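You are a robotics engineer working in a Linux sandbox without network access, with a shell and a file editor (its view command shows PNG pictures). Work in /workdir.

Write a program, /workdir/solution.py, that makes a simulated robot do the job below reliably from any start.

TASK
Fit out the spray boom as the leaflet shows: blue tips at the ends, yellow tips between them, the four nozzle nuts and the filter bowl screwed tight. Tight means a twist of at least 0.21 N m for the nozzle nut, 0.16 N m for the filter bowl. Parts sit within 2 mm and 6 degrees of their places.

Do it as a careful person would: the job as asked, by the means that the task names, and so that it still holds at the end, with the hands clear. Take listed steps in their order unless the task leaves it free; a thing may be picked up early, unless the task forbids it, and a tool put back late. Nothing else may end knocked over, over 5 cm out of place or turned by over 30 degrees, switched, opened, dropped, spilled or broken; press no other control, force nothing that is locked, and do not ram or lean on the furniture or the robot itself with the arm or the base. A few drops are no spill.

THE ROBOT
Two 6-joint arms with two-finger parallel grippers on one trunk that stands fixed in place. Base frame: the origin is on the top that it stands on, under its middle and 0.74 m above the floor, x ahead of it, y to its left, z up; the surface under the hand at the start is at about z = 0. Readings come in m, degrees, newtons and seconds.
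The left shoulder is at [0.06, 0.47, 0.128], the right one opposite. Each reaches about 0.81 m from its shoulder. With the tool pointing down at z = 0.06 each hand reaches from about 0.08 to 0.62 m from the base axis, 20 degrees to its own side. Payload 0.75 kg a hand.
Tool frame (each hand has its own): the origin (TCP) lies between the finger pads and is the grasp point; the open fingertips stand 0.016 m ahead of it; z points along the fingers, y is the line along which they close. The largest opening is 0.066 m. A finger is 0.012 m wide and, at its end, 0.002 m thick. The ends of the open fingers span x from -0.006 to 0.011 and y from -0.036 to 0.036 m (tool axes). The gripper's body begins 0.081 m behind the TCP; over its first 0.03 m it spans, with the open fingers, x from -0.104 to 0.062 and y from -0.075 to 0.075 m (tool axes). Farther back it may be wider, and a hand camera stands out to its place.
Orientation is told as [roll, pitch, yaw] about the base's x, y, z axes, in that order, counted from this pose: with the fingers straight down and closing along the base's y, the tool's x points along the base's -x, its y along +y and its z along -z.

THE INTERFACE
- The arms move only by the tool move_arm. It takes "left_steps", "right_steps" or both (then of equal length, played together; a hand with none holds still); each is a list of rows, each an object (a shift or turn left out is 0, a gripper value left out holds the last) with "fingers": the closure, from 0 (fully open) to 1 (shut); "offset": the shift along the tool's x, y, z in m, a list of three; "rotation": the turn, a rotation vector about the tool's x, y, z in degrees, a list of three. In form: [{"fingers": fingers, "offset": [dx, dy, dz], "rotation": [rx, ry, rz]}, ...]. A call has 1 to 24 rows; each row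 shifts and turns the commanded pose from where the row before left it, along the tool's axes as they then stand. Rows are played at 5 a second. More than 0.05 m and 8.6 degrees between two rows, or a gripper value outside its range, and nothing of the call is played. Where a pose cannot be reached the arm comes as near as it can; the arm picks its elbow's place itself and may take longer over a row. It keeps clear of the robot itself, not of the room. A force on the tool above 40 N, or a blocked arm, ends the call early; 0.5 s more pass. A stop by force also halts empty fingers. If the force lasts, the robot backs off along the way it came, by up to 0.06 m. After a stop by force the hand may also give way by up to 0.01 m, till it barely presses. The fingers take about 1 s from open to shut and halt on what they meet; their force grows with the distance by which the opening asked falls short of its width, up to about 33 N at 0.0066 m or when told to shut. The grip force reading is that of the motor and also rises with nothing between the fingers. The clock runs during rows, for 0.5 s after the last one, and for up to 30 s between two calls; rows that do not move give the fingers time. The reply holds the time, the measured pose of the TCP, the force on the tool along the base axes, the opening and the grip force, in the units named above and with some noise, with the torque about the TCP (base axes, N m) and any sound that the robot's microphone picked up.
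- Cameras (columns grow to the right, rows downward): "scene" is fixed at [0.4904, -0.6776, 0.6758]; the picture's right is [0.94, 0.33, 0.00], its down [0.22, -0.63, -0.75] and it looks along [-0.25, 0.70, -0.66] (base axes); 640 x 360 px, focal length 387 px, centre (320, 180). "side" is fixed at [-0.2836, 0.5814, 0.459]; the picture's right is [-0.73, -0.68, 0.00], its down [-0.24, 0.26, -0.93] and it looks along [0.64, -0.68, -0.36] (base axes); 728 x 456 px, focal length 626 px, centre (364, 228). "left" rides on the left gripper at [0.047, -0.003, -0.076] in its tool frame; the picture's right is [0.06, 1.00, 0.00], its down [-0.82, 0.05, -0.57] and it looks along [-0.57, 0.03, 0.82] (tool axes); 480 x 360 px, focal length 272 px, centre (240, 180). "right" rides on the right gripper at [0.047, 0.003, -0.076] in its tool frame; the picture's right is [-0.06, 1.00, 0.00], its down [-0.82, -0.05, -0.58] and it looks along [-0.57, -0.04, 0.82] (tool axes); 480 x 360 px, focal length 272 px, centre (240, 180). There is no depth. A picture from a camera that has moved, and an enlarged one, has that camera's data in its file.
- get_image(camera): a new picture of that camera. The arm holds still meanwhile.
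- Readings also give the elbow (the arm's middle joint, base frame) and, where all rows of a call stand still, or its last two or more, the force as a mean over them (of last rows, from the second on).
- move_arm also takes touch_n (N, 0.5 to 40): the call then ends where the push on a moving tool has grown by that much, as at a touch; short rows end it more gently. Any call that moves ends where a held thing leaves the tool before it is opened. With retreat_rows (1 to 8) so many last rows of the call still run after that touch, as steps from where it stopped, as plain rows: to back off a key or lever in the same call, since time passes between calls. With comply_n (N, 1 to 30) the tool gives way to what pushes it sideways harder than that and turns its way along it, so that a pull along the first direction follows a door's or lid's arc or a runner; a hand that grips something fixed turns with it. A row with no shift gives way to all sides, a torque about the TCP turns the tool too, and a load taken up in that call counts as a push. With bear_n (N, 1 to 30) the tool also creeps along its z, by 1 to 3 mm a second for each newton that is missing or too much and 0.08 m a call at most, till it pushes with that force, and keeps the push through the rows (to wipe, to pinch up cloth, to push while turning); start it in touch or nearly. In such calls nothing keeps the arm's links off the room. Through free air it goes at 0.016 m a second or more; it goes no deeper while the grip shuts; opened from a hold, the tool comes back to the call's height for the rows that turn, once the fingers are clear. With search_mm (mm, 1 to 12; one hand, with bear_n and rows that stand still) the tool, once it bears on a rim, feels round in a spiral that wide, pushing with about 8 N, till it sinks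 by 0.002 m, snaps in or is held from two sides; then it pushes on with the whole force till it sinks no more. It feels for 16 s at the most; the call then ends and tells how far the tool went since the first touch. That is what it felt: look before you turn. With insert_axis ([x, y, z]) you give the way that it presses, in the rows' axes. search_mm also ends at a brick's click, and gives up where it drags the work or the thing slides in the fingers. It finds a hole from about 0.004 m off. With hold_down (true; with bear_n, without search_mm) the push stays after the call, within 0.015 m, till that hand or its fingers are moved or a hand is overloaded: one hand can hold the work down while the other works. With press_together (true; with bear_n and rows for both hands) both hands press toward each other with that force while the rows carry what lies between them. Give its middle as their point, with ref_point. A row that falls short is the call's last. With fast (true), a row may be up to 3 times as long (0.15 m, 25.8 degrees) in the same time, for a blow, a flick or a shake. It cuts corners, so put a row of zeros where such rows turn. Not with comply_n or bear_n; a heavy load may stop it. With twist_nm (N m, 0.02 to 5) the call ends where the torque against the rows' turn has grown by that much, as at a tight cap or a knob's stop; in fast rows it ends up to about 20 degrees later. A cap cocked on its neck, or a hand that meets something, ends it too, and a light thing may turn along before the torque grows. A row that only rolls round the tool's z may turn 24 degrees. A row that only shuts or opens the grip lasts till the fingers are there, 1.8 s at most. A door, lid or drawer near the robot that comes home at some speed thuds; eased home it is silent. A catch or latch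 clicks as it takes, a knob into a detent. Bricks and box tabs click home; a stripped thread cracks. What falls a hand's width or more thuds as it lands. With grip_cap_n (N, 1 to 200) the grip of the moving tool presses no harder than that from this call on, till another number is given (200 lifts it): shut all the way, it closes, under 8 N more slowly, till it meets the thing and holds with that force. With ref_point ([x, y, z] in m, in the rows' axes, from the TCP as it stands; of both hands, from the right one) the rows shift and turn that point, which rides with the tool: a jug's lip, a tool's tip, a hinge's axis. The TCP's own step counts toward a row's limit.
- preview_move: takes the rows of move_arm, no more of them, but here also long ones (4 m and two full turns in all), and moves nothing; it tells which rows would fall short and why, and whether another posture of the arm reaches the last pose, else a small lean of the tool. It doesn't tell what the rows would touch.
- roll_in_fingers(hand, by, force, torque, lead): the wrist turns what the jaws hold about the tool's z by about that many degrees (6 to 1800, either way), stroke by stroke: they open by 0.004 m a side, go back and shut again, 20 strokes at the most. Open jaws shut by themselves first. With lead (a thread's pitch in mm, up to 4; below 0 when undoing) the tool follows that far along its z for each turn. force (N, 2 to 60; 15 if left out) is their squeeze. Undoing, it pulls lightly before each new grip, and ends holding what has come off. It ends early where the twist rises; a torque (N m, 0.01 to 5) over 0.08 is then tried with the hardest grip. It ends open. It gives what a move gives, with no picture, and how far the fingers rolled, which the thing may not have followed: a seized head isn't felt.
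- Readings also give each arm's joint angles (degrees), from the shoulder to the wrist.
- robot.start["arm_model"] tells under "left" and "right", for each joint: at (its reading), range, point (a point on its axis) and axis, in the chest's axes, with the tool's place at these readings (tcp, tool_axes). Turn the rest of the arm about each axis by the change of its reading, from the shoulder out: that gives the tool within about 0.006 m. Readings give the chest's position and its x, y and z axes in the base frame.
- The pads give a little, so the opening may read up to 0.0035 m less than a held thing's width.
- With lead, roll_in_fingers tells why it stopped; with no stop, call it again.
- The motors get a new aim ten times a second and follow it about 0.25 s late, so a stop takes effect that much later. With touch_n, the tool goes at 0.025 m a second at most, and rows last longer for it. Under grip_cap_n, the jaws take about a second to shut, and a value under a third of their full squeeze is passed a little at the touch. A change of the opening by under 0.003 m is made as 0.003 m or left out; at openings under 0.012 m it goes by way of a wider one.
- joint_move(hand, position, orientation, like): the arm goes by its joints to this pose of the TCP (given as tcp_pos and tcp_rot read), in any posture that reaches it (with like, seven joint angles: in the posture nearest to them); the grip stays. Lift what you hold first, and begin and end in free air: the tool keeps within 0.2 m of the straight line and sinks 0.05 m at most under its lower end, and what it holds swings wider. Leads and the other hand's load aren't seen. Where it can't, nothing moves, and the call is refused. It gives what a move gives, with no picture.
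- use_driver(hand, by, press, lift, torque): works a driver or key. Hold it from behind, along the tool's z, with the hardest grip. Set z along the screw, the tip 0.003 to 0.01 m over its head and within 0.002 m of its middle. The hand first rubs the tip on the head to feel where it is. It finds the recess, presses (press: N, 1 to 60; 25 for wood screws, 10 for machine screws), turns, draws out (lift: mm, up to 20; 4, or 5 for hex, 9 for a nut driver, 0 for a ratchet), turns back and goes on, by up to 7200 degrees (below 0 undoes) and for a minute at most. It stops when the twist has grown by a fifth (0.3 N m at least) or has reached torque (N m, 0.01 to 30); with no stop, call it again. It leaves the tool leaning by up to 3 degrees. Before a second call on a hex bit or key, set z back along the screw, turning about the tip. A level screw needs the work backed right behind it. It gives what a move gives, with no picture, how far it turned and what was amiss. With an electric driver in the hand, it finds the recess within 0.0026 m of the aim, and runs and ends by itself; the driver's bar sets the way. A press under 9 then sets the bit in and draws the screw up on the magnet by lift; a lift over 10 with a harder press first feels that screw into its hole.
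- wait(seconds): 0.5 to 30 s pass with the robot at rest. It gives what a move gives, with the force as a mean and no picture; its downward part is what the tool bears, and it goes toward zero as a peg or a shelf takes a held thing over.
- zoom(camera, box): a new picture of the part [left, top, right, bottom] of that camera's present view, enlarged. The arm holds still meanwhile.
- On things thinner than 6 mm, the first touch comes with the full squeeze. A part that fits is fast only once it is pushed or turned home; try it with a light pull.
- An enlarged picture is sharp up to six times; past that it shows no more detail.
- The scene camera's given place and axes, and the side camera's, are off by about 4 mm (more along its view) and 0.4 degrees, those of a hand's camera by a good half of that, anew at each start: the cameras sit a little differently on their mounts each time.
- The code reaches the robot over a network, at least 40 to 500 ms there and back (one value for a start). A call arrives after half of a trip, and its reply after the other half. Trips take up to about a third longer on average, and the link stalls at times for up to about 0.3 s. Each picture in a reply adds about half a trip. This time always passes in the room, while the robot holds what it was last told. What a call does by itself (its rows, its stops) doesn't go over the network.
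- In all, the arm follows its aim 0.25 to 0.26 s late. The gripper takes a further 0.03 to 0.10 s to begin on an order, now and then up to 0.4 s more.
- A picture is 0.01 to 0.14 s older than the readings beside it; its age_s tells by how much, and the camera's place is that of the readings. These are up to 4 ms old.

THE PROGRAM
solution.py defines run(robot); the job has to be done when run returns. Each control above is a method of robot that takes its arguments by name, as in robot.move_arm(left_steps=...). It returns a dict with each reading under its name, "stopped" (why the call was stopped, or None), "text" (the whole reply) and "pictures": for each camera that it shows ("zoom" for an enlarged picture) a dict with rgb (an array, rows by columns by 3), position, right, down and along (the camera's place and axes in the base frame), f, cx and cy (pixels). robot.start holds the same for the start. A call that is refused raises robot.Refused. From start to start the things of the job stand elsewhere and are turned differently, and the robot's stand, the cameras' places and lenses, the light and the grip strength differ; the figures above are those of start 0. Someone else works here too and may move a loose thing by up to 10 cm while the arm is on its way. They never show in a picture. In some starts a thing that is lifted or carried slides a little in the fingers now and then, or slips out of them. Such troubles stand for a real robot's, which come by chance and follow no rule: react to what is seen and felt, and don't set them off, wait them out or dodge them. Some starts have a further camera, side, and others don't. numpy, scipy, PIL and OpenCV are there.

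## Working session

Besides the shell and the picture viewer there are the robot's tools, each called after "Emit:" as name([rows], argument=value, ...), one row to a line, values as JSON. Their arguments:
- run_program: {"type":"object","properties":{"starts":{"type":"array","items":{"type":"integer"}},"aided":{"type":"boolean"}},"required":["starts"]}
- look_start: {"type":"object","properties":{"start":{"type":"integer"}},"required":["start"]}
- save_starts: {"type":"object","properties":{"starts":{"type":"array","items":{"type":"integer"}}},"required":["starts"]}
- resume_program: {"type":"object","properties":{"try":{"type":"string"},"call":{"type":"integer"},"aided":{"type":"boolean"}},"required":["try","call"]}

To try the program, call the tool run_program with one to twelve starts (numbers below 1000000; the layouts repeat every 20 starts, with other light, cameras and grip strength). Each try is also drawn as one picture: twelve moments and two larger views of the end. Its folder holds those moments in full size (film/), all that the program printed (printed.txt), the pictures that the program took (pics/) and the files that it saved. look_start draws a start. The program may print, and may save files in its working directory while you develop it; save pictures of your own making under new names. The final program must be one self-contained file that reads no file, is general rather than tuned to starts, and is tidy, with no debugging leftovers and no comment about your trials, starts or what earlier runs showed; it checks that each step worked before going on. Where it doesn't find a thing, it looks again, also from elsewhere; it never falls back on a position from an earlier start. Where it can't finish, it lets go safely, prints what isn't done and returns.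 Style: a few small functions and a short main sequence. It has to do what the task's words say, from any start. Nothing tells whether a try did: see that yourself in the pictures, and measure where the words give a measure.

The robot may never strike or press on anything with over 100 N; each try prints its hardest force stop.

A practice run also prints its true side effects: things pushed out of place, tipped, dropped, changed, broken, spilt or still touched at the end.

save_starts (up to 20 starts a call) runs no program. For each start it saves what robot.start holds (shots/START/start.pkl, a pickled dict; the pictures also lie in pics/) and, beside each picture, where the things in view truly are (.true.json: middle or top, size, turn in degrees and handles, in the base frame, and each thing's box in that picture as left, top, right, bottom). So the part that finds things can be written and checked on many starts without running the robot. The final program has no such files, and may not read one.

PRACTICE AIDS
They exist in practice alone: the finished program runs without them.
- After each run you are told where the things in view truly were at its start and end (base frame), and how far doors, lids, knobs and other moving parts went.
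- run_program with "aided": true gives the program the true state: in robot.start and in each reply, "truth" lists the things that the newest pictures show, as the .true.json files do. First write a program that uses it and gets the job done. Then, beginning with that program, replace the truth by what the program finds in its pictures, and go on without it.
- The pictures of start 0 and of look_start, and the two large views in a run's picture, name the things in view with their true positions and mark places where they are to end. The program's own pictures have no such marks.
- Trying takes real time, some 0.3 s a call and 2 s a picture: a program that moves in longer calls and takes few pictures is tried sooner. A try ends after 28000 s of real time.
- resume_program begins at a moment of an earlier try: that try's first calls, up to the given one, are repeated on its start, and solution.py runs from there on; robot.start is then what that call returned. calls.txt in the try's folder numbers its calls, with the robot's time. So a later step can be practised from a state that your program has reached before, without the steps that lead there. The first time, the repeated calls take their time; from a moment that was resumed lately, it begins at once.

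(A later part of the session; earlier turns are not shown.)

```bash
cd /workdir; wc -l src/*.py; cat src/z_main.py src/h_skills.py
```

```text
   89 src/a_geometry.py
  143 src/b_shapes.py
  203 src/c_fit.py
  234 src/d_arm.py
  120 src/e_find.py
  111 src/f_plan.py
   97 src/g_bench.py
  251 src/h_skills.py
   51 src/z_main.py
 1299 total
# ---------------------------------------------------------------- the job

def one_by_one(kind, places):
    return [(stage, kind, y) for y in places for stage in (PUT_ON, SECURED)]


# All nuts are put on before any is turned, so that no tip lies loose while the boom is worked on.
STEPS = (one_by_one("strainer", ENDS + INNER) + one_by_one("blue tip", ENDS) + one_by_one("yellow tip", INNER)
         + [(PUT_ON, "nut", y) for y in ENDS + INNER] + [(SECURED, "nut", y) for y in STEMS]
         + one_by_one("filter", [0]) + one_by_one("bowl", [0]))


def open_steps(bench):
    return [(stage, kind, y) for stage, kind, y in STEPS if bench.stages.get((kind, y), TRIED) < stage]


def take_step(bench, stage, kind, y):
    (put_on if stage == PUT_ON else secure)(bench, kind, y)
    bench.stages[kind, y] = stage


def clear_hands(bench):
    """Put back what a hand still holds, let go of anything else, and rise."""
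    for arm in bench.arms:
        for _ in range(3):
            try:
                if arm.held and arm.opening > 5 * MM:
                    arm.unload()
                    set_down(bench, arm, *arm.origin)
                elif arm.shut:
                    let_go(arm)
                arm.rise()
                break
            except Trouble as trouble:
                print("While clearing the hands:", trouble)


def run(robot):
    bench = Bench(robot)
    for _ in range(25):
        try:
            bench.survey()
            for step in open_steps(bench):
                take_step(bench, *step)
            bench.use(None)
            break
        except Trouble as trouble:
            print("Setback:", trouble)
            clear_hands(bench)
    undone = [f"{kind} at {y} mm along the boom" for stage, kind, y in open_steps(bench) if stage == SECURED]
    print("Not done: " + ", ".join(undone) if undone else "The boom is fitted out.")
# ---------------------------------------------------------------- taking parts and putting them down

def check_hold(arm, view, reach):
    """Fit the held part in the picture; a fit that is no clear gain leaves the hold as it was."""
    view = copy(view)
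    view.camera, shape = arm.mount, SHAPES[arm.held.kind]
    old = fit_shape([view], shape, arm.held.frame, np.zeros(6), reach)
    new = search_shape([view], shape, arm.held.frame, [2 * MM, 1.5 * MM, 2.5 * MM, 2 * DEG, 4 * DEG, 0], reach, PAD * UP, 0)
    best = new if new.count > 1.15 * old.count else old
    if best.score < 0.3 or arm.opening < 5 * MM:
        raise Trouble(f"the {arm.held.kind} is not in the fingers as it should be")
    arm.held.frame = best.frame


def carrying(arm, frame, axes):
    """The tool's pose that brings the held part to the frame, turned as little as may be from these axes."""
    axes = swing(axes @ arm.held.frame[:3, 2], frame[:3, 2]) @ axes
    return pose(frame[:3, 3] - axes @ arm.held.frame[:3, 3], axes)


def pick(bench, arm, part, grip):
    """Close in on a part by sight, take it, and see how it sits in the fingers."""
    arm.travel(part.frame @ grip)
    arm.fingers(straddle(part.kind))
    clear = part.top - carry(part.frame @ grip, FINGERTIP)[:, 2].min()
    for lift, reach, rings in ((0.032, 8 * MM, 2), (0.012, 3 * MM, 0)):
        arm.go(raised(part.frame @ grip, clear + lift), 0.015)
        view, spread = arm.look(part.points), [8 * MM, 8 * MM, 5 * MM, 0, 0, 0.15 * part.lies]
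        fit = search_shape([view], SHAPES[part.kind], part.frame, spread, reach, part.middle, rings)
        if fit.score < 0.3:
            arm.rise()
            return False
        part.frame = fit.frame
    arm.go(raised(part.frame @ grip, 0.008), 0.008)
    arm.sink(np.zeros(3), (part.frame @ grip)[:3, 3], 6)
    arm.unload()
    arm.fingers(0)
    arm.held, arm.origin = Part(part.kind, inv(arm.tool) @ part.frame), (part.frame, arm.tool)
    bench.loose.remove(part)
    arm.go(raised(arm.tool, 0.03), 0.008)
    check_hold(arm, arm.look(arm.load.points), 3 * MM)
    return True


def let_go(arm):
    arm.unload()
    arm.held = None
    arm.fingers(max(arm.opening, 0.012) + 0.014)


def set_down(bench, arm, frame, tool):
    """Put the held part on the table, feeling for it."""
    arm.travel(tool)
    arm.go(raised(carrying(arm, frame, tool[:3, :3]), 0.03), 0.015)
    arm.go(raised(carrying(arm, frame, tool[:3, :3]), 0.012), 0.008)
    arm.sink(arm.held.frame[:3, 3], raised(frame, -0.012)[:3, 3], 5, frame[2, 3] + 4 * MM)
    bench.loose.append(Part(arm.held.kind, frame))
    let_go(arm)
    arm.go(raised(arm.tool, 0.03), 0.008)


def lookout(arm, part):
    """The pose for a look at a part. A hand that cannot get over it faces it, to see it between the fingers."""
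    x, y, _ = part.middle - arm.chain.shoulder
    over = down(*part.middle[:2], CRUISE)
    return over if np.isfinite(arm.chain.strain(over)) else down(*over[:3, 3], np.arctan2(y, x) / DEG)


def fetch(bench, kind, seat):
    """Get a part of this kind straight into a hand that reaches the seat, and return that arm."""
    seen, arm = [], None
    for _ in range(16):
        move = plan(bench, kind, seat)
        if move.part not in seen or move.arm is not arm:
            arm = move.arm
            seen = bench.refresh(bench.look_from(arm, lookout(arm, move.part)), move.part)
        elif not pick(bench, arm, move.part, move.grip):
            seen = []
        elif move.put:
            set_down(bench, arm, *move.put)
        else:
            return arm
    raise Trouble(f"no {kind} could be taken")


# ---------------------------------------------------------------- fitting parts to the boom

STROKE = 150
PITCH = 2 * MM
FINGER_END = MM * np.array([3.75, 0, 16.3])


def localise(bench, arm, views, screen, reach):
    """Correct the arm and the views by where these show the boom, leaving out what is behind the screen."""
    fit = search_shape([view.hiding(screen) for view in views], placed(bench.landmarks(), bench.boom), np.eye(4),
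                       [reach] * 3 + [3 * reach] * 3, reach, arm.tool[:3, 3], 2 * (len(views) == 1))
    if fit.score < 0.4:
        bench.astray = True
        raise Trouble("the boom is not where it was")
    arm.correct(inv(fit.frame) @ arm.tool, arm.angles)
    for view in views:
        view.camera = inv(fit.frame) @ view.camera


def look_closely(bench, arm, y, points):
    return arm.look(np.vstack([points, carry(bench.seat(y), lathe((14, 40), (14, 75)))]))


def load_offset(bench, arm, y):
    """Look how far the held part's foot is beside the seat's axis."""
    views = [arm.look(), look_closely(bench, arm, y, arm.load.points)]
    check_hold(arm, views[1], 4 * MM)
    localise(bench, arm, views, arm.load.points, 2.5 * MM)
    return norm(gap(arm.load.frame, bench.seat(y))[:2])


def check_tip(bench, view, y):
    """A tip lies loose till its nut is on, so see that it is still there."""
    for (kind, place), part in bench.fitted().items():
        if "tip" in kind and place == y:
            mask = view.cover(carry(bench.boom, part.points))
            if (mask > view.hidden).sum() > mask.sum() / 4 and view.share(part.sizes.colour, mask) < 0.15:
                bench.stages[kind, y] = TRIED
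                raise Trouble(f"the {kind} has left its place")


def insert(bench, arm, y):
    """Steer the held part into its seat, and let go of it there."""
    kind, sizes = arm.held.kind, arm.held.sizes
    arm.travel(carrying(arm, bench.seat(y, sizes.meets), POINTING_DOWN))
    for _ in range(4):
        arm.go(carrying(arm, bench.seat(y, sizes.meets + 28), POINTING_DOWN), 0.01)
        view = arm.look()
        localise(bench, arm, [view], arm.load.points, 7 * MM)
        check_tip(bench, view.hiding(arm.load.points), y)
        arm.go(carrying(arm, bench.seat(y, sizes.meets + 16), POINTING_DOWN), 0.01)
        arm.sink(arm.held.frame[:3, 3], bench.seat(y, sizes.meets + 9)[:3, 3], 6)
        if load_offset(bench, arm, y) < 3 * MM and arm.load.tilt < 3:
            arm.sink(arm.held.frame[:3, 3], bench.seat(y, sizes.aim)[:3, 3], sizes.push, sizes.guided * MM)
            deep = arm.load.frame[2, 3] < (max(sizes.rests, sizes.aim) + 2) * MM
            if deep or load_offset(bench, arm, y) < 1.6 * MM and arm.load.frame[2, 3] < (sizes.guided + 2) * MM:
                return let_go(arm)
        arm.unload()
    raise Trouble(f"the {kind} does not go into its place")


def match_on_seat(view, tries):
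    """The part that the view shows at about one of the tried poses, or cocked beside it. None if there is none."""
    kind, sizes = tries[0].kind, tries[0].sizes
    straight, cocked = (max((fit_shape([view], SHAPES[kind][not sizes.tight:], part.frame, [side, side, 3 * MM, 0, 0, 0], 2.5 * side)
                             for part in tries), key=lambda fit: fit.count) for side in (MM, 3 * MM))
    fit = cocked if cocked.count > 1.3 * straight.count else straight
    part = Part(kind, fit.frame)
    crown = part.points[part.points[:, 2] > part.top - 5 * MM]
    return part if fit.score > (0.3 if view.share(sizes.colour, view.cover(crown)) > 0.2 else 0.7) else None


def part_on_seat(bench, arm, kind, y):
    """Look for a part of this kind on its seat. None if there is none."""
    sizes = KINDS[kind]
    tries = [Part(kind, bench.seat(y, height)) for height in range(sizes.home, sizes.guided + 1, 3)]
    screen = np.vstack([tries[0].points, tries[-1].points])
    hover = down(*bench.seat(y)[:2, 3], screen[:, 2].max() + 0.026)
    bench.use(arm)
    if norm(gap(arm.tool, hover)[:2]) > 0.01:
        arm.travel(hover)
        arm.fingers(straddle(kind))
    arm.go(hover, 0.01)
    wide = arm.look()
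    localise(bench, arm, [wide], screen, 7 * MM)
    near = look_closely(bench, arm, y, screen)
    localise(bench, arm, [wide, near], screen, 2.5 * MM)
    return match_on_seat(near, tries)


def press_home(arm, part):
    """Press a part down with the fingertips, till it takes a firm push."""
    top = np.r_[part.frame[:2, 3], part.top]
    arm.fingers(part.sizes.press * MM)
    arm.go(down(*top + 0.008 * UP) @ pose(-FINGER_END), 0.008)
    arm.sink(FINGER_END, top + ((part.sizes.home - 8) * MM - part.frame[2, 3]) * UP, 25, top[2] + MM)
    arm.unload()
    arm.go(raised(arm.tool, 0.015), 0.008)
    arm.fingers(straddle(part.kind))


def reach_round(arm, part, opening):
    grip = down(*part.middle + PAD * UP)
    arm.fingers(opening)
    arm.go(raised(grip, 0.01), 0.008)
    arm.sink(np.zeros(3), grip[:3, 3], 6)
    arm.unload()


def square_up(arm, part):
    """Close the fingers round where a part should stand, from three sides, to right it if it lies askew."""
    opening = (part.sizes.width + 26) * MM
    reach_round(arm, part, opening)
    for degrees in (-60, 120, -60):
        arm.roll(degrees)
        arm.fingers(part.sizes.width * MM)
        arm.fingers(opening)
    arm.go(raised(arm.tool, 0.03), 0.008)


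def screw_tight(arm, part):
    """Turn a part down stroke by stroke till it takes the twist that it needs."""
    opening = (part.sizes.width + 12) * MM
    reach_round(arm, part, opening)
    twists, friction, turned = [0.06] * 8, 0.06, STROKE / 2
    for _ in range(13):
        arm.roll(-turned)
        arm.fingers(0)
        turned = 0
        while turned < STROKE:
            step = 3 if twists[-1] > friction + 0.11 else 12.5
            arm.roll(step, PITCH)
            turned += step
            twists.append(arm.twist)
            friction = np.median(twists)
            if max(np.mean(twists[-2:]) - 0.08, np.mean(twists[-8:]) - 0.02) - friction > part.sizes.tight:
                arm.fingers(opening)
                return arm.go(raised(arm.tool, 0.03), 0.008)
        arm.fingers(opening)
    raise Trouble(f"the {part.kind} does not get tight")


def put_on(bench, kind, y):
    """Bring a part to its seat, unless an earlier attempt has left it there."""
    if (kind, y) not in bench.stages or not part_on_seat(bench, bench.nearest_arm(y), kind, y):
        bench.stages[kind, y] = TRIED
        insert(bench, fetch(bench, kind, bench.seat(y)), y)


def secure(bench, kind, y):
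    """Press or screw home the part that is on the seat, and see that it is home."""
    sizes, arm = KINDS[kind], bench.nearest_arm(y)
    for attempt in range(3):
        part = part_on_seat(bench, arm, kind, y)
        if not part:
            square_up(arm, Part(kind, bench.seat(y, sizes.rests)))
            part = part_on_seat(bench, arm, kind, y)
        if not part:
            bench.stages[kind, y] = TRIED
            raise Trouble(f"the {kind} is not on its place")
        if (attempt or sizes.rests == sizes.home) and part.frame[2, 3] < (sizes.home + 3.5) * MM:
            return
        (screw_tight if sizes.tight else press_home)(arm, part)
    raise Trouble(f"the {kind} does not go home")
```

```bash
cd /workdir; cat src/g_bench.py src/e_find.py
```

```text
# ---------------------------------------------------------------- knowing the bench

# Places to look from with the left hand, as x, y, z, yaw and pitch; the right hand mirrors them.
STATIONS = np.array([[0.16, 0.08, 0.24, 0, 25], [0.16, 0.3, 0.24, 0, 25], [0.34, 0.3, 0.24, 0, 10], [0.32, 0.1, 0.22, 0, 10]])
SECOND_LOOKS = np.array([[0, 0, 0, 0, 0], [0, -0.07, 0, 0, 8], [0.02, 0.07, 0, 0, -8]])

TRIED, PUT_ON, SECURED = range(3)


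class Bench:
    """Both arms, what they have seen, and the stage of each part by its kind and place on the boom."""

    def __init__(self, robot):
        self.arms = [Arm(robot, "left"), Arm(robot, "right")]
        self.boom, self.ground, self.loose, self.stages = None, None, [], {}
        self.surveys, self.astray = 0, False

    def seat(self, y, height=0):
        return self.boom @ pose([0, y * MM, height * MM])

    def nearest_arm(self, y):
        return min(self.arms, key=lambda arm: norm(arm.chain.wrist(self.seat(y))))

    def use(self, arm):
        for other in self.arms:
            if other is not arm:
                other.park()

    def look_from(self, arm, tool):
        self.use(arm)
        arm.travel(tool)
        if arm.opening < FULL_OPENING - 3 * MM:
            arm.fingers(FULL_OPENING)
        return arm.look()

    def stations(self, arm, round_number):
        shift = SECOND_LOOKS[round_number % len(SECOND_LOOKS)]
        return [down(*station * [1, arm.side, 1, 1, 1]) for station in STATIONS + shift]

    def over_boom(self, arm, boom):
        along = boom[:3, 1] * np.sign(boom[1, 1])
        return down(*(boom[:3, 3] + 0.14 * arm.side * along)[:2], 0.19)

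    def sight_boom(self, arm, stations):
        for station in stations:
            fit = spot_boom(self.look_from(arm, station), PLATE + self.landmarks())
            if fit:
                return fit.frame
        raise Trouble("the boom is not in sight")

    def find_boom(self):
        """Find the boom, and tie both arms to it where each of them sees it."""
        stations = [station for round_number in (1, 0, 2) for station in self.stations(self.arms[0], round_number)]
        rough, sightings = self.sight_boom(self.arms[0], stations), []
        for arm in self.arms:
            stations = [pose([x, y * arm.side, 0]) @ self.over_boom(arm, rough) for x, y in ((0, 0), (0.03, -0.07))]
            self.use(arm)
            arm.travel(stations[0])
            arm.find_mount()
            sightings.append((inv(self.sight_boom(arm, stations)) @ arm.tool, arm.tool, arm.angles))
        on_boom, on_table, angles = zip(*sightings)
        self.boom = level_match(on_boom, on_table)
        for arm, tool, joints in zip(self.arms, on_boom, angles):
            arm.correct(self.boom @ tool, joints)

    def survey(self):
        """Look the table over for loose parts and for what is in the way."""
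        if self.boom is None or self.astray:
            self.astray = False
            self.find_boom()
        views = [self.look_from(arm, station) for arm in self.arms
                 for station in [self.over_boom(arm, self.boom)] + self.stations(arm, self.surveys)]
        self.surveys += 1
        self.ground = ground_heights(views)
        self.loose = distinct(by_merit(part for view in views for part in spot_parts(view, self.boom, self.ground)))

    def refresh(self, view, sought):
        """Take over the parts that a new view shows, and return them. The sought one is dropped if it isn't there."""
        again = match_again(view, sought, 8 * MM, 1)
        seen = distinct(by_merit(spot_parts(view, self.boom, self.ground) + ([again] if again.merit > 0.6 else [])))
        self.loose = distinct(seen + [part for part in self.loose if part is not sought])
        return seen

    def fitted(self):
        """The parts on the boom, by kind and place, in the boom's frame."""
        return {(kind, y): Part(kind, pose(MM * np.r_[0, y, KINDS[kind].home if stage == SECURED else KINDS[kind].rests]))
                for (kind, y), stage in self.stages.items() if stage != TRIED}

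    def landmarks(self):
        """The boom, and what shows of the parts on it."""
        return BOOM + [piece for part in self.fitted().values() for piece in part.shape[not part.sizes.tight:]]

    def room(self, without=None):
        boom = [carry(self.boom, points) for points in PIPES + [piece.points for piece in self.landmarks()]]
        return Room(self.ground, MAST + boom + [part.points for part in self.loose if part is not without])


# ---------------------------------------------------------------- finding things

CELL = 3 * MM
TABLE = np.mgrid[-0.03:0.75:CELL, -0.66:0.66:CELL, 0:1].astype(np.float32)[..., 0].transpose(1, 2, 0)


def from_above(view, image, height):
    """An image of the view, laid out on the table's cells as if all of it were at that height."""
    return cv2.remap(image, view.project(TABLE + height * UP).astype(np.float32) - 0.5, None, cv2.INTER_LINEAR)


def blobs(view, colour, width, height):
    """The pixels at the middles of patches that have this colour and about this width."""
    flat, size = from_above(view, view.colour(colour), height), width / CELL
    strength = cv2.GaussianBlur(flat, (0, 0), 0.3 * size) - cv2.GaussianBlur(flat, (0, 0), 0.7 * size)
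    peaks = (strength > 0.12) & (strength == cv2.dilate(strength, np.ones((int(size) + 1,) * 2, np.uint8)))
    return view.project(TABLE[peaks] + height * UP)


def spot_boom(view, shape):
    """Try the boom's outline round each patch that may be its brass inlet."""
    blocks = MM * np.array([[0, y, 40] for y in STEMS + (0,)])
    plate = MM * np.array([[x, y, 10] for x in (-17, 17) for y in (-150, -120, -90, 90, 120, 150)])
    guesses = []
    for pixel in blobs(view, "yellow", 20 * MM, INLET[2]):
        for heading in np.arange(0, 360, 3) * DEG:
            frame = pose(view.on_level(pixel, INLET[2]), turn(heading * UP)) @ pose(-INLET)
            pixels = view.project(carry(frame, np.vstack([blocks, plate])))
            light = (np.minimum(view.sample(view.tone("white"), pixels), 1.8) - 1.2) * view.shows(pixels)
            guesses.append((light[:5].sum() - light[5:].sum() / 2, frame))
    guesses.sort(key=lambda guess: guess[0])
    spread = [10 * MM] * 3 + [3 * DEG] * 3
    fits = [fit_shape([view], shape, frame, spread, 10 * MM) for _, frame in guesses[:8]]
    fits = [fit_shape([view], shape, fit.frame, spread, 3 * MM) for fit in fits]
    return max((fit for fit in fits if fit.score > 0.4 and fit.count > 100), key=lambda fit: fit.count, default=None)


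def share_of_mat(view, part):
    """How much of the ring round a part shows the bare mat."""
    per_mm = view.focal / view.depth(part.middle) * MM
    return view.share("mat", view.cover(part.points, int(12 * per_mm)) > view.cover(part.points, int(3 * per_mm)))


def found(kind, fit):
    return Part(kind, fit.frame, fit.score * fit.count / (fit.count + 5))


def match_part(view, kind, pixel, tilt, heading, floor):
    """Fit a part in one of its resting poses to the patch at this pixel."""
    frame = raised(resting(kind, tilt, heading), floor)
    eye = carry(frame, UP * KINDS[kind].eyes[tilt] * MM)
    seen = view.on_level(pixel, eye[2])
    spread = [5 * MM, 5 * MM, 3 * MM, 0, 0, 0.3 * (0 < tilt < 180)]
    return found(kind, fit_shape([view], SHAPES[kind], pose(seen - eye) @ frame, spread, 0.3 * KINDS[kind].width * MM, seen))


def match_again(view, part, reach, rings):
    """Fit a part that is known roughly."""
    spread = [reach, reach, 0.6 * reach, 0, 0, 0.15 * part.lies]
    return found(part.kind, search_shape([view], SHAPES[part.kind], part.frame, spread, reach, part.middle, rings))


def spot_part(view, kind, pixel):
    """The pose that best explains the patch at this pixel as a part of this kind."""
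    first = match_part(view, kind, pixel, 0, 0, 0)
    on_board = share_of_mat(view, first) < 0.35
    if on_board:
        first = match_part(view, kind, pixel, 0, 0, 6 * MM)
    others = attitudes(kind, 30)[1:] if first.merit < 0.7 else []
    tries = [first] + [match_part(view, kind, pixel, tilt, heading, 10 * MM * on_board) for tilt, heading in others]
    best = max(tries, key=lambda part: part.merit + (0.25 if on_board else 0.1) * (part is first))
    if best.lies and 0.25 < best.merit < 0.7:
        best = match_again(view, best, 4 * MM, 0)
    whole = all(view.shows(view.project(part.points), 1).all() for part in (first, best))
    misplaced = kind == ("filter" if on_board else "red tip")
    return Part(kind, best.frame, best.merit * whole * (0.6 if misplaced else 1))


def spot_parts(view, boom, ground):
    """The loose parts that a view shows in full."""
    beside_boom, parts = view, []
    for points in BOOM_ROOM:
        beside_boom = beside_boom.hiding(carry(boom, points))
    for kind, sizes in KINDS.items():
        for pixel in blobs(beside_boom, sizes.colour, max(sizes.width, 19) * MM, sizes.eyes[0] * MM):
            on_leaflet = ground[cell_of(view.on_level(pixel, sizes.eyes[0] * MM))] > 0.02
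            if beside_boom.shows(pixel) and not on_leaflet:
                parts.append(spot_part(view, kind, pixel))
    return [part for part in parts if part.merit > 0.47]


def distinct(parts):
    """The parts without those that take up the same room as an earlier one."""
    kept = []
    for part in parts:
        reach = 18 * MM + part.sizes.width * MM / 4
        if all(norm((part.points.mean(0) - other.points.mean(0))[:2]) > reach for other in kept):
            kept.append(part)
    return kept


def by_merit(parts):
    return sorted(parts, key=lambda part: -part.merit)


def cell_of(points):
    index = np.round((points[..., :2] - TABLE[0, 0, :2]) / CELL).astype(int)
    return np.clip(index[..., 0], 0, TABLE.shape[0] - 1), np.clip(index[..., 1], 0, TABLE.shape[1] - 1)


def ground_heights(views):
    """Heights over the table's cells. What covers the mat is a board if it is narrow.
    If it is wide, it is taken to rise away from the robot as the leaflet does."""
    bare = np.max([cv2.blur(from_above(view, view.colour("mat"), 0), (5, 5)) for view in views], axis=0) > 0.6
    wide = cv2.morphologyEx(np.uint8(~bare), cv2.MORPH_OPEN, np.ones((51, 51), np.uint8))
    depth = np.cumsum(wide, axis=0)
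    depth -= np.maximum.accumulate(depth * (wide == 0), axis=0)
    return np.where(wide, np.clip(1.4 * CELL * depth, 0.05, 0.27), 11 * MM * ~bare)
```

```bash
cd /workdir; cat src/d_arm.py src/b_shapes.py
```

```text
# ---------------------------------------------------------------- the arms

JOINTS = [0, 1, 3, 4, 5, 6]
SLACK = np.array([0.12, 0.7, 0.45, 0.12, 0.25, 0.15]) * DEG
STIFFNESS = 370
FULL_OPENING = 0.066
CRUISE = 0.16


class Chain:
    """One arm's joints, from the model that the robot gives."""

    def __init__(self, start, name):
        model, chest = start["arm_model"][name], np.array(start["chest position"])
        self.home = np.radians(model["at"])[JOINTS]
        self.points, self.axes = np.array(model["point"])[JOINTS] + chest, unit(np.array(model["axis"])[JOINTS])
        self.tool = pose(chest + model["tcp"], Rotation.from_matrix(np.transpose(model["tool_axes"])).as_matrix())
        self.shoulder, elbow, wrist = self.points[[1, 2, 4]]
        self.span, self.hand = norm(elbow - self.shoulder) + norm(wrist - elbow), norm(self.tool[:3, 3] - wrist)

    def forward(self, angles):
        """The tool's pose at these angles, and how it moves with each of them."""
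        frame, axes, points = np.eye(4), [], []
        for axis, point, angle in zip(self.axes, self.points, angles - self.home):
            axes.append(frame[:3, :3] @ axis)
            points.append(carry(frame, point))
            spin = turn(axis * angle)
            frame = frame @ pose(point - spin @ point, spin)
        frame = frame @ self.tool
        return frame, np.c_[np.cross(axes, frame[:3, 3] - points), axes].T

    def solve(self, goal, angles):
        """The angles near the given ones that bring the tool nearest to the goal."""
        for _ in range(40):
            frame, slopes = self.forward(angles)
            step = np.linalg.solve(slopes.T @ slopes + 1e-5 * np.eye(6), slopes.T @ gap(frame, goal))
            angles = angles + step / max(1, np.abs(step).max() / 0.4)
            if np.abs(step).max() < 1e-5:
                break
        return angles

    def posture(self, goal):
        """The angles for a pose, with the elbow up and the wrist bent forward."""
        wrist, angles = self.wrist(goal), self.home.copy()
        angles[0] = np.arctan2(wrist[1], wrist[0]) * self.axes[0, 2]
        frame, slopes = self.forward(angles)
        angles[5] += gap(frame, goal)[3:] @ slopes[3:, 5]
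        angles = self.solve(goal, angles)
        angles[5] = (angles[5] + np.pi) % (2 * np.pi) - np.pi
        return angles

    def wrist(self, tools):
        return tools[..., :3, 3] - self.hand * tools[..., :3, 2] - self.shoulder

    def strain(self, tools):
        """The cost of each pose: it grows as the arm stretches, and is infinite out of reach."""
        wrist = self.wrist(tools)
        stretch = norm(wrist, axis=-1) / self.span
        side = unit(np.cross(UP, wrist))
        forearm = wrist - np.cross(unit(wrist), side) * self.span * np.sqrt(np.maximum(1 - stretch ** 2, 0))[..., None]
        hinge, bend = np.cross(forearm, tools[..., :3, 2]), degrees_between(forearm, tools[..., :3, 2])
        within = ((stretch < 0.975) & (norm(wrist[..., :2], axis=-1) > 0.2) & (bend > 20) & (bend < 116)
                  & (degrees_between(hinge, side) < 80) & (degrees_between(hinge, tools[..., :3, 1]) < 160))
        return np.where(within, 0.5 * np.exp((stretch - 0.975) / 0.02), np.inf)

    def drawn_in(self, tool):
        """The pose, shifted toward the shoulder if it is out of reach."""
        wrist = self.wrist(tool)
        beyond = norm(wrist[:2]) - np.sqrt((0.98 * self.span) ** 2 - wrist[2] ** 2)
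        return pose(-max(beyond, 0) * unit(wrist * [1, 1, 0])) @ tool


def camera_frame(picture):
    axes = np.c_[picture["right"], picture["down"], picture["along"]]
    return pose(picture["position"], Rotation.from_matrix(axes).as_matrix())


def zoom_box(picture, points):
    """The part of a camera's picture that holds these points of its frame, with a margin."""
    size = np.array(picture["rgb"].shape[1::-1])
    pixels = points[:, :2] / points[:, 2:] * picture["f"] + [picture["cx"], picture["cy"]]
    half = size / 2 * np.clip(((np.ptp(pixels, axis=0) + 70) / size).max(), 0.3, 1)
    middle = np.clip((pixels.min(0) + pixels.max(0)) / 2, half, size - half)
    return np.r_[middle - half, middle + half].astype(int).tolist()


class Arm:
    """An arm, moved in terms of where its tool truly is.

    That differs from its reading by a bias in each joint and a small remaining error.
    The part that it holds is kept in the tool's frame.
    """

    def __init__(self, robot, name):
        self.robot, self.name, self.chain = robot, name, Chain(robot.start, name)
        self.side = np.sign(self.chain.shoulder[1])
        self.note(robot.start)
        self.aim, self.first_picture = self.chain.forward(self.angles)[0], robot.start["pictures"][name]
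        self.mount = self.given_mount = inv(self.aim) @ camera_frame(self.first_picture)
        self.gains = white_balance(self.first_picture)
        self.bias, self.error, self.play, self.bend = np.zeros((4, 6))
        self.held, self.origin, self.shut = None, None, False

    @property
    def tool(self):
        return nudged(self.chain.forward(self.angles + self.bias)[0], self.error)

    @property
    def load(self):
        return Part(self.held.kind, self.tool @ self.held.frame)

    def note(self, reply):
        axes = Rotation.from_euler("xyz", reply[self.name + "_tcp_rot"], degrees=True).as_matrix()
        reading = pose(reply[self.name + "_tcp_pos"], axes @ POINTING_DOWN)
        self.angles = self.chain.solve(reading, np.radians(reply[self.name + "_joint angles"])[JOINTS])
        self.opening, self.force = reply[self.name + "_width"], reply[self.name + "_wrist_force"][2]
        self.twist = reply[self.name + "_torque"][2]

    def correct(self, tool, angles):
        """Take note that the tool was seen to be at this pose when the joints read these angles."""
        reading, slopes = self.chain.forward(angles)
        weighed = slopes.T / np.repeat([5 * MM, 0.5 * DEG], 3) ** 2
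        self.bias = np.linalg.solve(weighed @ slopes + np.eye(6) / (2 * DEG) ** 2, weighed @ gap(reading, tool))
        self.error = gap(self.chain.forward(angles + self.bias)[0], tool)

    def play_rows(self, rows):
        reply = self.robot.move_arm(**{self.name + "_steps": rows})
        self.note(reply)
        if reply["stopped"]:
            self.aim = self.chain.forward(self.angles)[0]
            self.play, self.bend = np.zeros((2, 6))
            raise Trouble(f"the {self.name} arm was stopped: {reply['stopped']}")

    def send(self, aims):
        for first in range(0, len(aims), 24):
            batch = aims[first:first + 24]
            steps = inv([self.aim] + batch[:-1]) @ batch
            before, self.aim = self.aim, batch[-1]
            try:
                self.play_rows([{"offset": step[:3, 3].tolist(), "rotation": (turn_vector(step[:3, :3]) / DEG).tolist()}
                                for step in steps])
            except self.robot.Refused as refusal:
                self.aim = before
                raise Trouble(f"the {self.name} arm refused to move: {refusal}") from refusal

    def line(self, goal, stride):
        """Poses on the straight way to the goal, easing in and out, with the wrist inside its range."""
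        start, first, last = self.tool, self.angles + self.bias, self.chain.posture(goal)
        swept = np.abs(last - first)[[0, 3, 4, 5]].sum()
        count = int(1.6 * max(norm(gap(start, goal)[:3]) / stride, swept / (7 * DEG))) + 1
        return [pose((start + share * (goal - start))[:3, 3], self.chain.forward(first + share * (last - first))[0][:3, :3])
                for share in (1 - np.cos(np.arange(1, count + 1) / count * np.pi)) / 2]

    def go(self, goal, stride=0.03):
        """Move in a straight line. Each joint is sent ahead by its sag and by its slack."""
        angles = self.angles + self.bias
        lead = self.chain.solve(self.aim, self.angles) - angles - SLACK * self.play
        aims, self.bend = [], np.zeros(6)
        for frame in self.line(self.chain.drawn_in(goal), stride):
            before, angles = angles, self.chain.solve(nudged(self.chain.drawn_in(frame), -self.error), angles)
            self.play = np.clip(self.play + (angles - before) / (0.02 * DEG), -1, 1)
            aims.append(self.chain.forward(angles + lead + SLACK * self.play)[0])
        self.send(aims)

    def rise(self, height=CRUISE):
        if self.tool[2, 3] < height - 0.01:
            self.go(raised(self.tool, height - self.tool[2, 3]), 0.02)

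    def travel(self, goal):
        """Go to above a pose, over everything on the table."""
        self.rise()
        self.go(raised(goal, max(CRUISE - goal[2, 3], 0)))

    def park(self):
        if self.side * self.tool[1, 3] < 0.38:
            self.travel(down(0.28, self.side * 0.42, 0.2))

    def sink(self, point, target, force, steer_above=-1.0):
        """Sink in small steps till a point of the tool is at the target or the tool pushes with that force.

        Sinking keeps the joints sliding, so the point can be steered finely. What a step falls
        short by is turned into a straight downward push, which stays on till unload.
        """
        slopes = self.chain.forward(self.angles)[1]
        give = slopes @ slopes[2] / STIFFNESS
        stride, lean = min(2 * MM, 4 * give[2]), give / give[2] - np.r_[UP, 0, 0, 0]
        at, push, short, forces = carry(self.tool, point), 0, 0, [self.force]
        while at[2] > target[2] + stride / 3 and push < force and self.force < 31 and len(forces) < 80:
            step = np.r_[0.55 * (target - at)[:2] * (at[2] > steer_above), -stride, 0, 0, 0] - short * lean
            self.send([nudged(self.aim, step)])
            before, at = at, carry(self.tool, point)
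            short = stride - (before - at)[2]
            self.bend = self.bend + short * give / give[2]
            push = self.force - min(np.median(forces[:4]), 9)
            forces.append(self.force)

    def unload(self):
        if self.bend[2] > 0:
            self.send([nudged(self.aim, self.bend * share) for share in (0.5, 1)])
        self.bend = np.zeros(6)

    def roll(self, degrees, lead=0.0):
        """Turn about the tool's axis, going forward by lead for each full turn."""
        shares = np.linspace(0, degrees, int(abs(degrees) / 22) + 2)[1:]
        self.send([self.aim @ pose(lead * share / 360 * UP, turn(share * DEG * UP)) for share in shares])

    def fingers(self, opening):
        self.shut = opening == 0
        self.play_rows([{"fingers": float(np.clip(1 - opening / FULL_OPENING, 0, 1))}])

    def look(self, around=None):
        """A picture from the hand's camera, enlarged round the given points if there are any."""
        if around is None:
            picture = self.robot.get_image(camera=self.name)["pictures"][self.name]
        else:
            box = zoom_box(self.first_picture, carry(inv(self.tool @ self.mount), around))
            picture = self.robot.zoom(camera=self.name, box=box)["pictures"]["zoom"]
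        self.angles = self.chain.solve(camera_frame(picture) @ inv(self.given_mount), self.angles)
        view = View(picture, self.tool @ self.mount, self.gains)
        for corners in finger_pair(np.vstack([FINGERTIP, FINGER_ROOT]), self.opening):
            view = view.hiding(carry(self.tool, corners))
        return view

    def find_mount(self):
        """Find the camera's true place on the hand from where it sees the fingertips."""
        self.fingers(0.02)
        view = self.look(carry(self.tool, np.vstack(finger_pair(FINGERTIP[:4], self.opening))))
        view.camera, view.hidden = self.given_mount, 0 * view.hidden
        fit = fit_edges([view], lambda view, tool: finger_edges(view, tool, self.opening), np.eye(4),
                        [3 * MM] * 3 + [0] * 3, 8 * MM)
        if fit.score > 0.6:
            self.mount = inv(fit.frame) @ self.given_mount


# ---------------------------------------------------------------- shapes

# A convex piece of a thing, with the tone that is stronger inside its outline than outside.
# A mark is a flat patch that shows only from the side that its normal points to.
Piece = namedtuple("Piece", "tone points normal", defaults=[None])


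def lathe(*profile, y=0):
    a = np.arange(36) * 10 * DEG
    return MM * np.vstack([np.c_[r * np.cos(a), y + r * np.sin(a), z + 0 * a] for r, z in profile])


def block(half_x, half_y, heights, corner, y=0):
    a = (np.arange(20) + 0.5) * 18 * DEG
    rim = np.c_[np.cos(a), np.sin(a)]
    rim = np.sign(rim) * (np.array([half_x, half_y]) - corner) + corner * rim + [0, y]
    return MM * np.vstack([np.c_[rim, z + 0 * a] for z in heights])


def placed(shape, frame):
    return [Piece(p.tone, carry(frame, p.points), None if p.normal is None else frame[:3, :3] @ p.normal)
            for p in shape]


def tip_shape(tone):
    return [Piece(tone, lathe((4.2, 0), (4.7, 0.5), (4.7, 4))),
            Piece(tone, lathe((9.5, 4), (9.5, 6.5))),
            Piece(tone, lathe((6, 6.5), (6, 17.4), (4.3, 19))),
            Piece("hole", lathe((0.9, 19)), UP)]


SHAPES = {
    "strainer": [Piece("pale", lathe((6.5, 0), (7, 0.5), (7, 26))),
                 Piece("white", lathe((9.5, 26), (9.5, 30))),
                 Piece("hole", lathe((5, 29)), UP)],
    "blue tip": tip_shape("blue"),
    "yellow tip": tip_shape("yellow"),
    "red tip": tip_shape("red"),
    "nut": [Piece("red", lathe((14.2, 0), (14.2, 17))),
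            Piece("red", lathe((13.75, 17), (13.75, 19.3), (13, 20))),
            Piece("dark", lathe((6.5, 20)), UP),
            Piece("dark", lathe((10.8, 0)), -UP)],
    "filter": [Piece("red", lathe((8.5, 0), (9, 0.5), (9, 4.5))),
               Piece("grey", lathe((9, 4.5), (9, 36))),
               Piece("red", lathe((9, 36), (9, 41), (8, 42)))],
    "bowl": [Piece("grey", lathe((16.5, 13), (16.5, 47.8), (15.3, 49))),
             Piece("dark", lathe((17.6, 0), (17.6, 13))),
             Piece("white", lathe((16.5, 47.8)), UP)],
}

# colour: what gives a part away. pinch, width: the height at which the pads take it, and its width there.
# eyes: for each tilt at which it can rest on the table, the height on its axis at which that colour shows.
# meets, guided, aim, rests, home: its foot's heights where it first passes something on the boom,
#     where the boom begins to guide it, where the hand takes it, where it stays, and where it is fitted.
#     A nut is let go above its thread, to slide down its tip and centre itself.
# push: the force in N with which it is put in while it is held.
# press: the fingers' opening for pressing it home. tight: the twist in N m, if it is screwed on.
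Kind = namedtuple("Kind", "colour pinch width eyes meets guided aim rests home push press tight")
KINDS = {
    "strainer": Kind("white", 26, 19, {0: 29, 85: 22, 180: 10}, 68, 67, 56, 65, 43, 8, 12.5, 0),
    "blue tip": Kind("blue", 16, 12, {0: 9, 108: 9}, 73, 72, 65, 69, 69, 12, 0, 0),
    "yellow tip": Kind("yellow", 16, 12, {0: 9, 108: 9}, 73, 72, 65, 69, 69, 12, 0, 0),
    "red tip": Kind("red", 16, 12, {0: 9}, 73, 72, 65, 69, 69, 12, 0, 0),
    "nut": Kind("orange", 11, 29, {0: 12, 90: 10, 180: 8}, 88, 74, 71, 65, 59, 5, 0, 0.21),
    "filter": Kind("red", 34, 18, {0: 40, 90: 39}, 52, 51, 43, 47, 44, 15, 0, 0),
    "bowl": Kind("glass", 35, 33, {0: 30, 92: 30, 180: 30}, 86, 53, 44, 48, 41, 5, 0, 0.16),
}


@dataclass(eq=False)
class Part:
    kind: str
    frame: np.ndarray
    merit: float = 1

    @property
    def sizes(self):
        return KINDS[self.kind]

    @property
    def shape(self):
        return placed(SHAPES[self.kind], self.frame)

    @property
    def points(self):
        return np.vstack([piece.points for piece in self.shape])

    @property
    def middle(self):
        return carry(self.frame, UP * self.sizes.pinch * MM)

    @property
    def top(self):
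        return self.points[:, 2].max()

    @property
    def tilt(self):
        return degrees_between(self.frame[:3, 2], UP)

    @property
    def lies(self):
        return 45 < self.tilt < 135


def resting(kind, tilt, heading):
    """The frame of a part that rests on the table with its middle over the origin."""
    part = Part(kind, pose(axes=turn(heading * DEG * UP) @ turn([0, tilt * DEG, 0])))
    return pose(-np.r_[part.middle[:2], part.points[:, 2].min()]) @ part.frame


def attitudes(kind, step):
    """The tilts and headings at which a part can rest, upright first."""
    return [(tilt, heading) for tilt in KINDS[kind].eyes for heading in range(0, 360 if tilt % 180 else 1, step)]


# The boom's frame lies on the table under the filter neck, with y along the pipe
# and x toward the brass inlet.
STEMS = (-180, -60, 60, 180)
ENDS, INNER = STEMS[::3], STEMS[1:3]
INLET = np.array([35, 0, 27]) * MM
PLATE = [Piece("white", np.vstack([block(24, half, [10], 4) for half in range(225, 0, -20)]))]
POCKETS = [Piece("dark", block(14.6, 14.6, [16], 2, y)) for y in ENDS]
BOOM = (POCKETS + [Piece("dark", block(12.65, 12.65, [16 if y in ENDS else 10.4, 39.8], 2.5, y)) for y in STEMS]
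        + [Piece("dark", block(16, 17.5, [10.4, 39.8], 3))]
        + [Piece("dark", lathe((13.5, 40), (13.5, 51), (12.5, 52))), Piece("hole", lathe((9.3, 50.8)), UP)]
        + [Piece("dark", lathe((10.5, 40), (10.5, 67), (9.5, 68), y=y)) for y in STEMS]
        + [Piece("hole", lathe((7.3, 66.9), y=y), UP) for y in STEMS])
PIPES = [block(13, 193, [10, 40], 5), block(15, 12, [10, 40], 5) + INLET * [1, 0, 0]]
BOOM_ROOM = PIPES + [block(18, 198, [10, 88], 10), PLATE[0].points]

# Corners of one finger in the tool's frame, with y counted from its pad.
FINGERTIP = MM * np.array([[8.64, 0.03, 16.44], [-1.13, -0.1, 16.06], [8.64, 1.64, 16.44], [-1.13, 1.64, 16.06],
                           [14.68, 14.97, -14], [-12.12, 3.05, -14]])
FINGER_ROOT = MM * np.array([[20, 3, -35], [20, 26, -35], [-20, 26, -35], [-20, 3, -35], [25, 70, -50], [-25, 5, -50]])
HAND = MM * np.array([[x, y, -75] for x in (-35, 35) for y in range(-75, 76, 30)]
                     + [[x, y, z] for x, z in ((-104, -85), (-70, -80), (62, -75)) for y in (-30, 0, 30)]
                     + [[x, y, z] for x in (-45, 45) for y in (-35, 35) for z in (-150, -220)] + [[-110, 0, -130]])


def finger_pair(corners, opening):
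    return [(corners + [0, opening / 2, 0]) * [1, side, 1] for side in (-1, 1)]
```

```bash
cd /workdir; sed -n 245,305p runs/034_start262/log.txt | cut -c1-200; cat runs/034_start262/printed.txt | cut -c1-200 | head -20
```

```text
[800]    sink 102.1->97.5 (to 97.0) off [-0.4  0.6] F 1.2->3.2 lim 6 bend 7.4 steps 6 0/-1/-1
[802]    hold [-1.1  0.1 22.1] axis [-0.7 -0.5] refit [-0.1  0.1 -0.1] [ 0.8 -0.3] 0.68/82 0.67/81 w27.6 d135 est [100.8  10.5  97.4] 0.1 truth [104.  11.] foot 97 tilt 2
[802]    fit localise [-0.1 -0.3  0.4] [ 0.3 -0.   0.1] 0.65 337 d136 d137
[802]    offset [-0.4  0.8 97. ] tilt 0.4
[815]    sink 97.0->72.1 (to 72.0) off [0.1 0.4] F 3.2->3.9 lim 5 bend 8.4 steps 13 0/-1/-1
[817] ===== secure nut -180 clock 1265.2
[825]    fit localise [-6.2 -1.  -0.5] [ 0.   0.8 -0.3] 0.72 74 d138
[826]    fit localise [-0.7  1.1 -1.4] [-0.1 -0.2 -0.3] 0.69 77 d139 d140
[826]   height nut [ 0.4 -1.1 66.2] 0.71 share 0.75 True d141 truth [ 105. -230.] foot 65 tilt 0
[835]    sink 97.7->87.2 (to 87.2) off [-0.7  0.2] F 5.9->4.5 lim 6 bend -0.8 steps 7 -0/-0/0
[849]     twist 7 -5 10 -1 8 5 8 2 3 0 6 7 at [ 113.7 -229.    85.2] F [1.5, 6.0, 0.1] w 0.0276 g 28.0
[864]     twist 6 11 7 5 10 6 7 1 0 -3 -2 4 at [ 113.9 -229.3   84.1] F [-0.2, 5.9, 0.6] w 0.0278 g 27.3
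[879]     twist 12 -1 4 8 13 7 6 5 0 0 0 5 at [ 114.  -228.8   82.8] F [0.0, 9.4, 0.1] w 0.0276 g 27.8
[894]     twist 7 2 12 8 0 0 5 0 2 -3 2 -1 at [ 114.1 -229.6   81.8] F [0.2, 3.6, 1.0] w 0.0278 g 27.9
[909]     twist 3 4 10 8 10 10 3 8 8 1 8 4 at [ 113.9 -229.2   80.8] F [1.4, 2.2, 1.3] w 0.0276 g 28.1
[924]     twist 8 10 12 3 11 8 0 5 0 4 2 6 at [ 113.9 -229.4   79.6] F [-0.1, 1.3, 1.3] w 0.0276 g 27.9
[939]     twist 8 -2 0 12 9 9 2 -3 4 -1 -1 1 at [ 114.  -229.2   78. ] F [1.0, 5.9, 0.0] w 0.0278 g 28.3
[963] TEXT stopped in row 1 (right hand): the held thing left the tool; the commanded pose is now the measured one
[963] >>> Setback: the right arm was stopped: stopped in row 1 (right hand): the held thing left the tool; the commanded pose is now the measured one
[963]     twist 3 15(0.7) 17(1.3) .17(1.2) .22(1.3) .19(1.8) .25(2.1) .31(2.3) .30(2.3) .39(2.9) .29(2.2) .13 18(1.7) .25(1.9) .20(1.5) .29(2.3) .23(2.0) .17(2.1) .10 15(1.8) at [ 105.7 -218.7   81.6]
[993] survey 4 bowl 296,-105 0.78 t92; filter 235,-4 0.78; red tip 254,-331 0.88; red tip 212,-270 0.84
[993] ===== secure nut -180 clock 1522.1
[997]    fit localise [-0.   0.8  2. ] [-0.2  0.1 -0.2] 0.60 37 d142
[998]    fit localise [-0.1 -0.1  0.4] [-0.1  0.  -0. ] 0.60 57 d143 d144
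[998]   height nut [ 2.8 -0.6 67.5] 0.21 share 0.67 False d145 truth [ 112. -231.] foot 58 tilt 8
[998] >>> Setback: the nut is not on its place
[1025] survey 7 bowl 297,-105 0.80 t92; filter 235,-3 0.77; red tip 212,-268 0.81; red tip 244,-321 0.52; strainer 317,-116 0.47 t85; yellow tip 159,-69 0.48 t108; yellow tip 158,-38 0.47 t108
[1025] ===== put nut -180 clock 1621.4
[1029]    fit localise [0.4 1.3 1.3] [-0.6  0.1 -0.2] 0.56 40 d146
[1030]    fit localise [-0.4  0.1  0.3] [-0.1  0.  -0.2] 0.58 59 d147 d148
[1030]   height nut [ 5.1 -1.2 67.1] 0.24 share 0.59 False d149 truth [ 112. -231.] foot 58 tilt 8
[1030] >>> Setback: no loose nut is in sight
[1057] survey 5 bowl 297,-103 0.80 t92; filter 247,3 0.71; red tip 211,-266 0.60; red tip 250,-315 0.50; yellow tip 160,-43 0.53
[1057] ===== put nut -180 clock 1724.3
[1061]    fit localise [-0.2  0.2  0.9] [-0.4  0.   0.1] 0.55 35 d150
[1062]    fit localise [-0.4  0.2  0.3] [-0.1 -0.  -0.1] 0.61 58 d151 d152
[1062]   height nut [ 4.5 -1.6 69.8] 0.24 share 0.56 False d153 truth [ 112. -231.] foot 58 tilt 8
[1062] >>> Setback: no loose nut is in sight
[1090] survey 4 bowl 299,-101 0.77 t92; filter 235,-3 0.78; red tip 261,-325 0.71; red tip 226,-265 0.52
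[1090] ===== put nut -180 clock 1824.6
[1091]    go missed [ 114.2 -229.8  160. ] 0/0/0 [0.9 8.6 4.3] [-1.   0.4 -0.5]
[1094]    fit localise [ 1.6  0.3 -3.1] [0.4 0.3 0.2] 0.54 37 d154
[1095]    fit localise [-0.4 -0.1  0.7] [ 0.1  0.  -0.1] 0.57 57 d155 d156
[1095]   height nut [ 6.7 -2.1 61. ] 0.49 share 0.69 True d157 truth [ 112. -231.] foot 58 tilt 8
[1095] ===== secure nut -180 clock 1850.4
[1097]    fit localise [0.7 0.1 3.1] [-0.7  0.2 -0.1] 0.52 42 d158
[1098]    fit localise [-0.3  0.4  0.4] [-0.2  0.  -0.1] 0.58 64 d159 d160
[1098]   height nut [ 6.9 -1.9 57.7] 0.47 share 0.69 True d161 truth [ 112. -231.] foot 58 tilt 8
[1106]    sink 86.7->78.6 (to 78.7) off [-0.1 -0.5] F 5.3->5.9 lim 6 bend -0.1 steps 6 -0/0/-1
[1110]     twist 41(2.7) .35(2.7) at [ 117.6 -231.6   76.6] F [-0.8, 5.3, 3.7] w 0.0278 g 28.2
[1114]    fit localise [ 0.3 -0.1 -6.7] [ 0.8 -0.5  0.4] 0.80 65 d162
[1115]    fit localise [-0.3 -0.2 -0.2] [ 0.1 -0.  -0.1] 0.72 79 d163 d164
[1115]   height nut [ 0.6 -3.  61.2] 0.62 share 0.71 True d165 truth [ 105. -230.] foot 59 tilt 0
[1115] ===== secure nut -60 clock 1888.0
[1120]    fit localise [ 7.5 -3.2  4.6] [ 1.7 -1.   1.3] 0.64 132 d166
[1121]    fit localise [-0.2 -0.4 -0.1] [0.2 0.  0. ] 0.57 159 d167 d168
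[1121]   height nut [-0.2  0.5 66. ] 0.73 share 0.79 True d169 truth [ 105. -110.] foot 65 tilt 0
[1133]    sink 99.9->86.4 (to 87.0) off [-0.6 -0.8] F 0.0->4.0 lim 6 bend 6.6 steps 10 0/-0/0
[1148]     twist 11 3 1 8 7 11 2 0 3 5 6 7 at [ 108.3 -110.1   85.8] F [-0.6, -5.2, 0.5] w 0.0276 g 27.7
[1163]     twist 1 -1 4 2 6 7 8 5 7 2 10 2 at [ 108.4 -109.7   85.6] F [0.2, -1.4, 0.8] w 0.0278 g 27.6
[1178]     twist -4 1 1 0 7 10 9 6 11 3 3 1 at [ 108.4 -110.1   85.5] F [0.1, -3.4, 3.7] w 0.0276 g 28.4
Setback: the right arm was stopped: stopped in row 1 (right hand): the held thing left the tool; the commanded pose is now the measured one
Setback: the nut is not on its place
Setback: no loose nut is in sight
Setback: no loose nut is in sight
The boom is fitted out.
```

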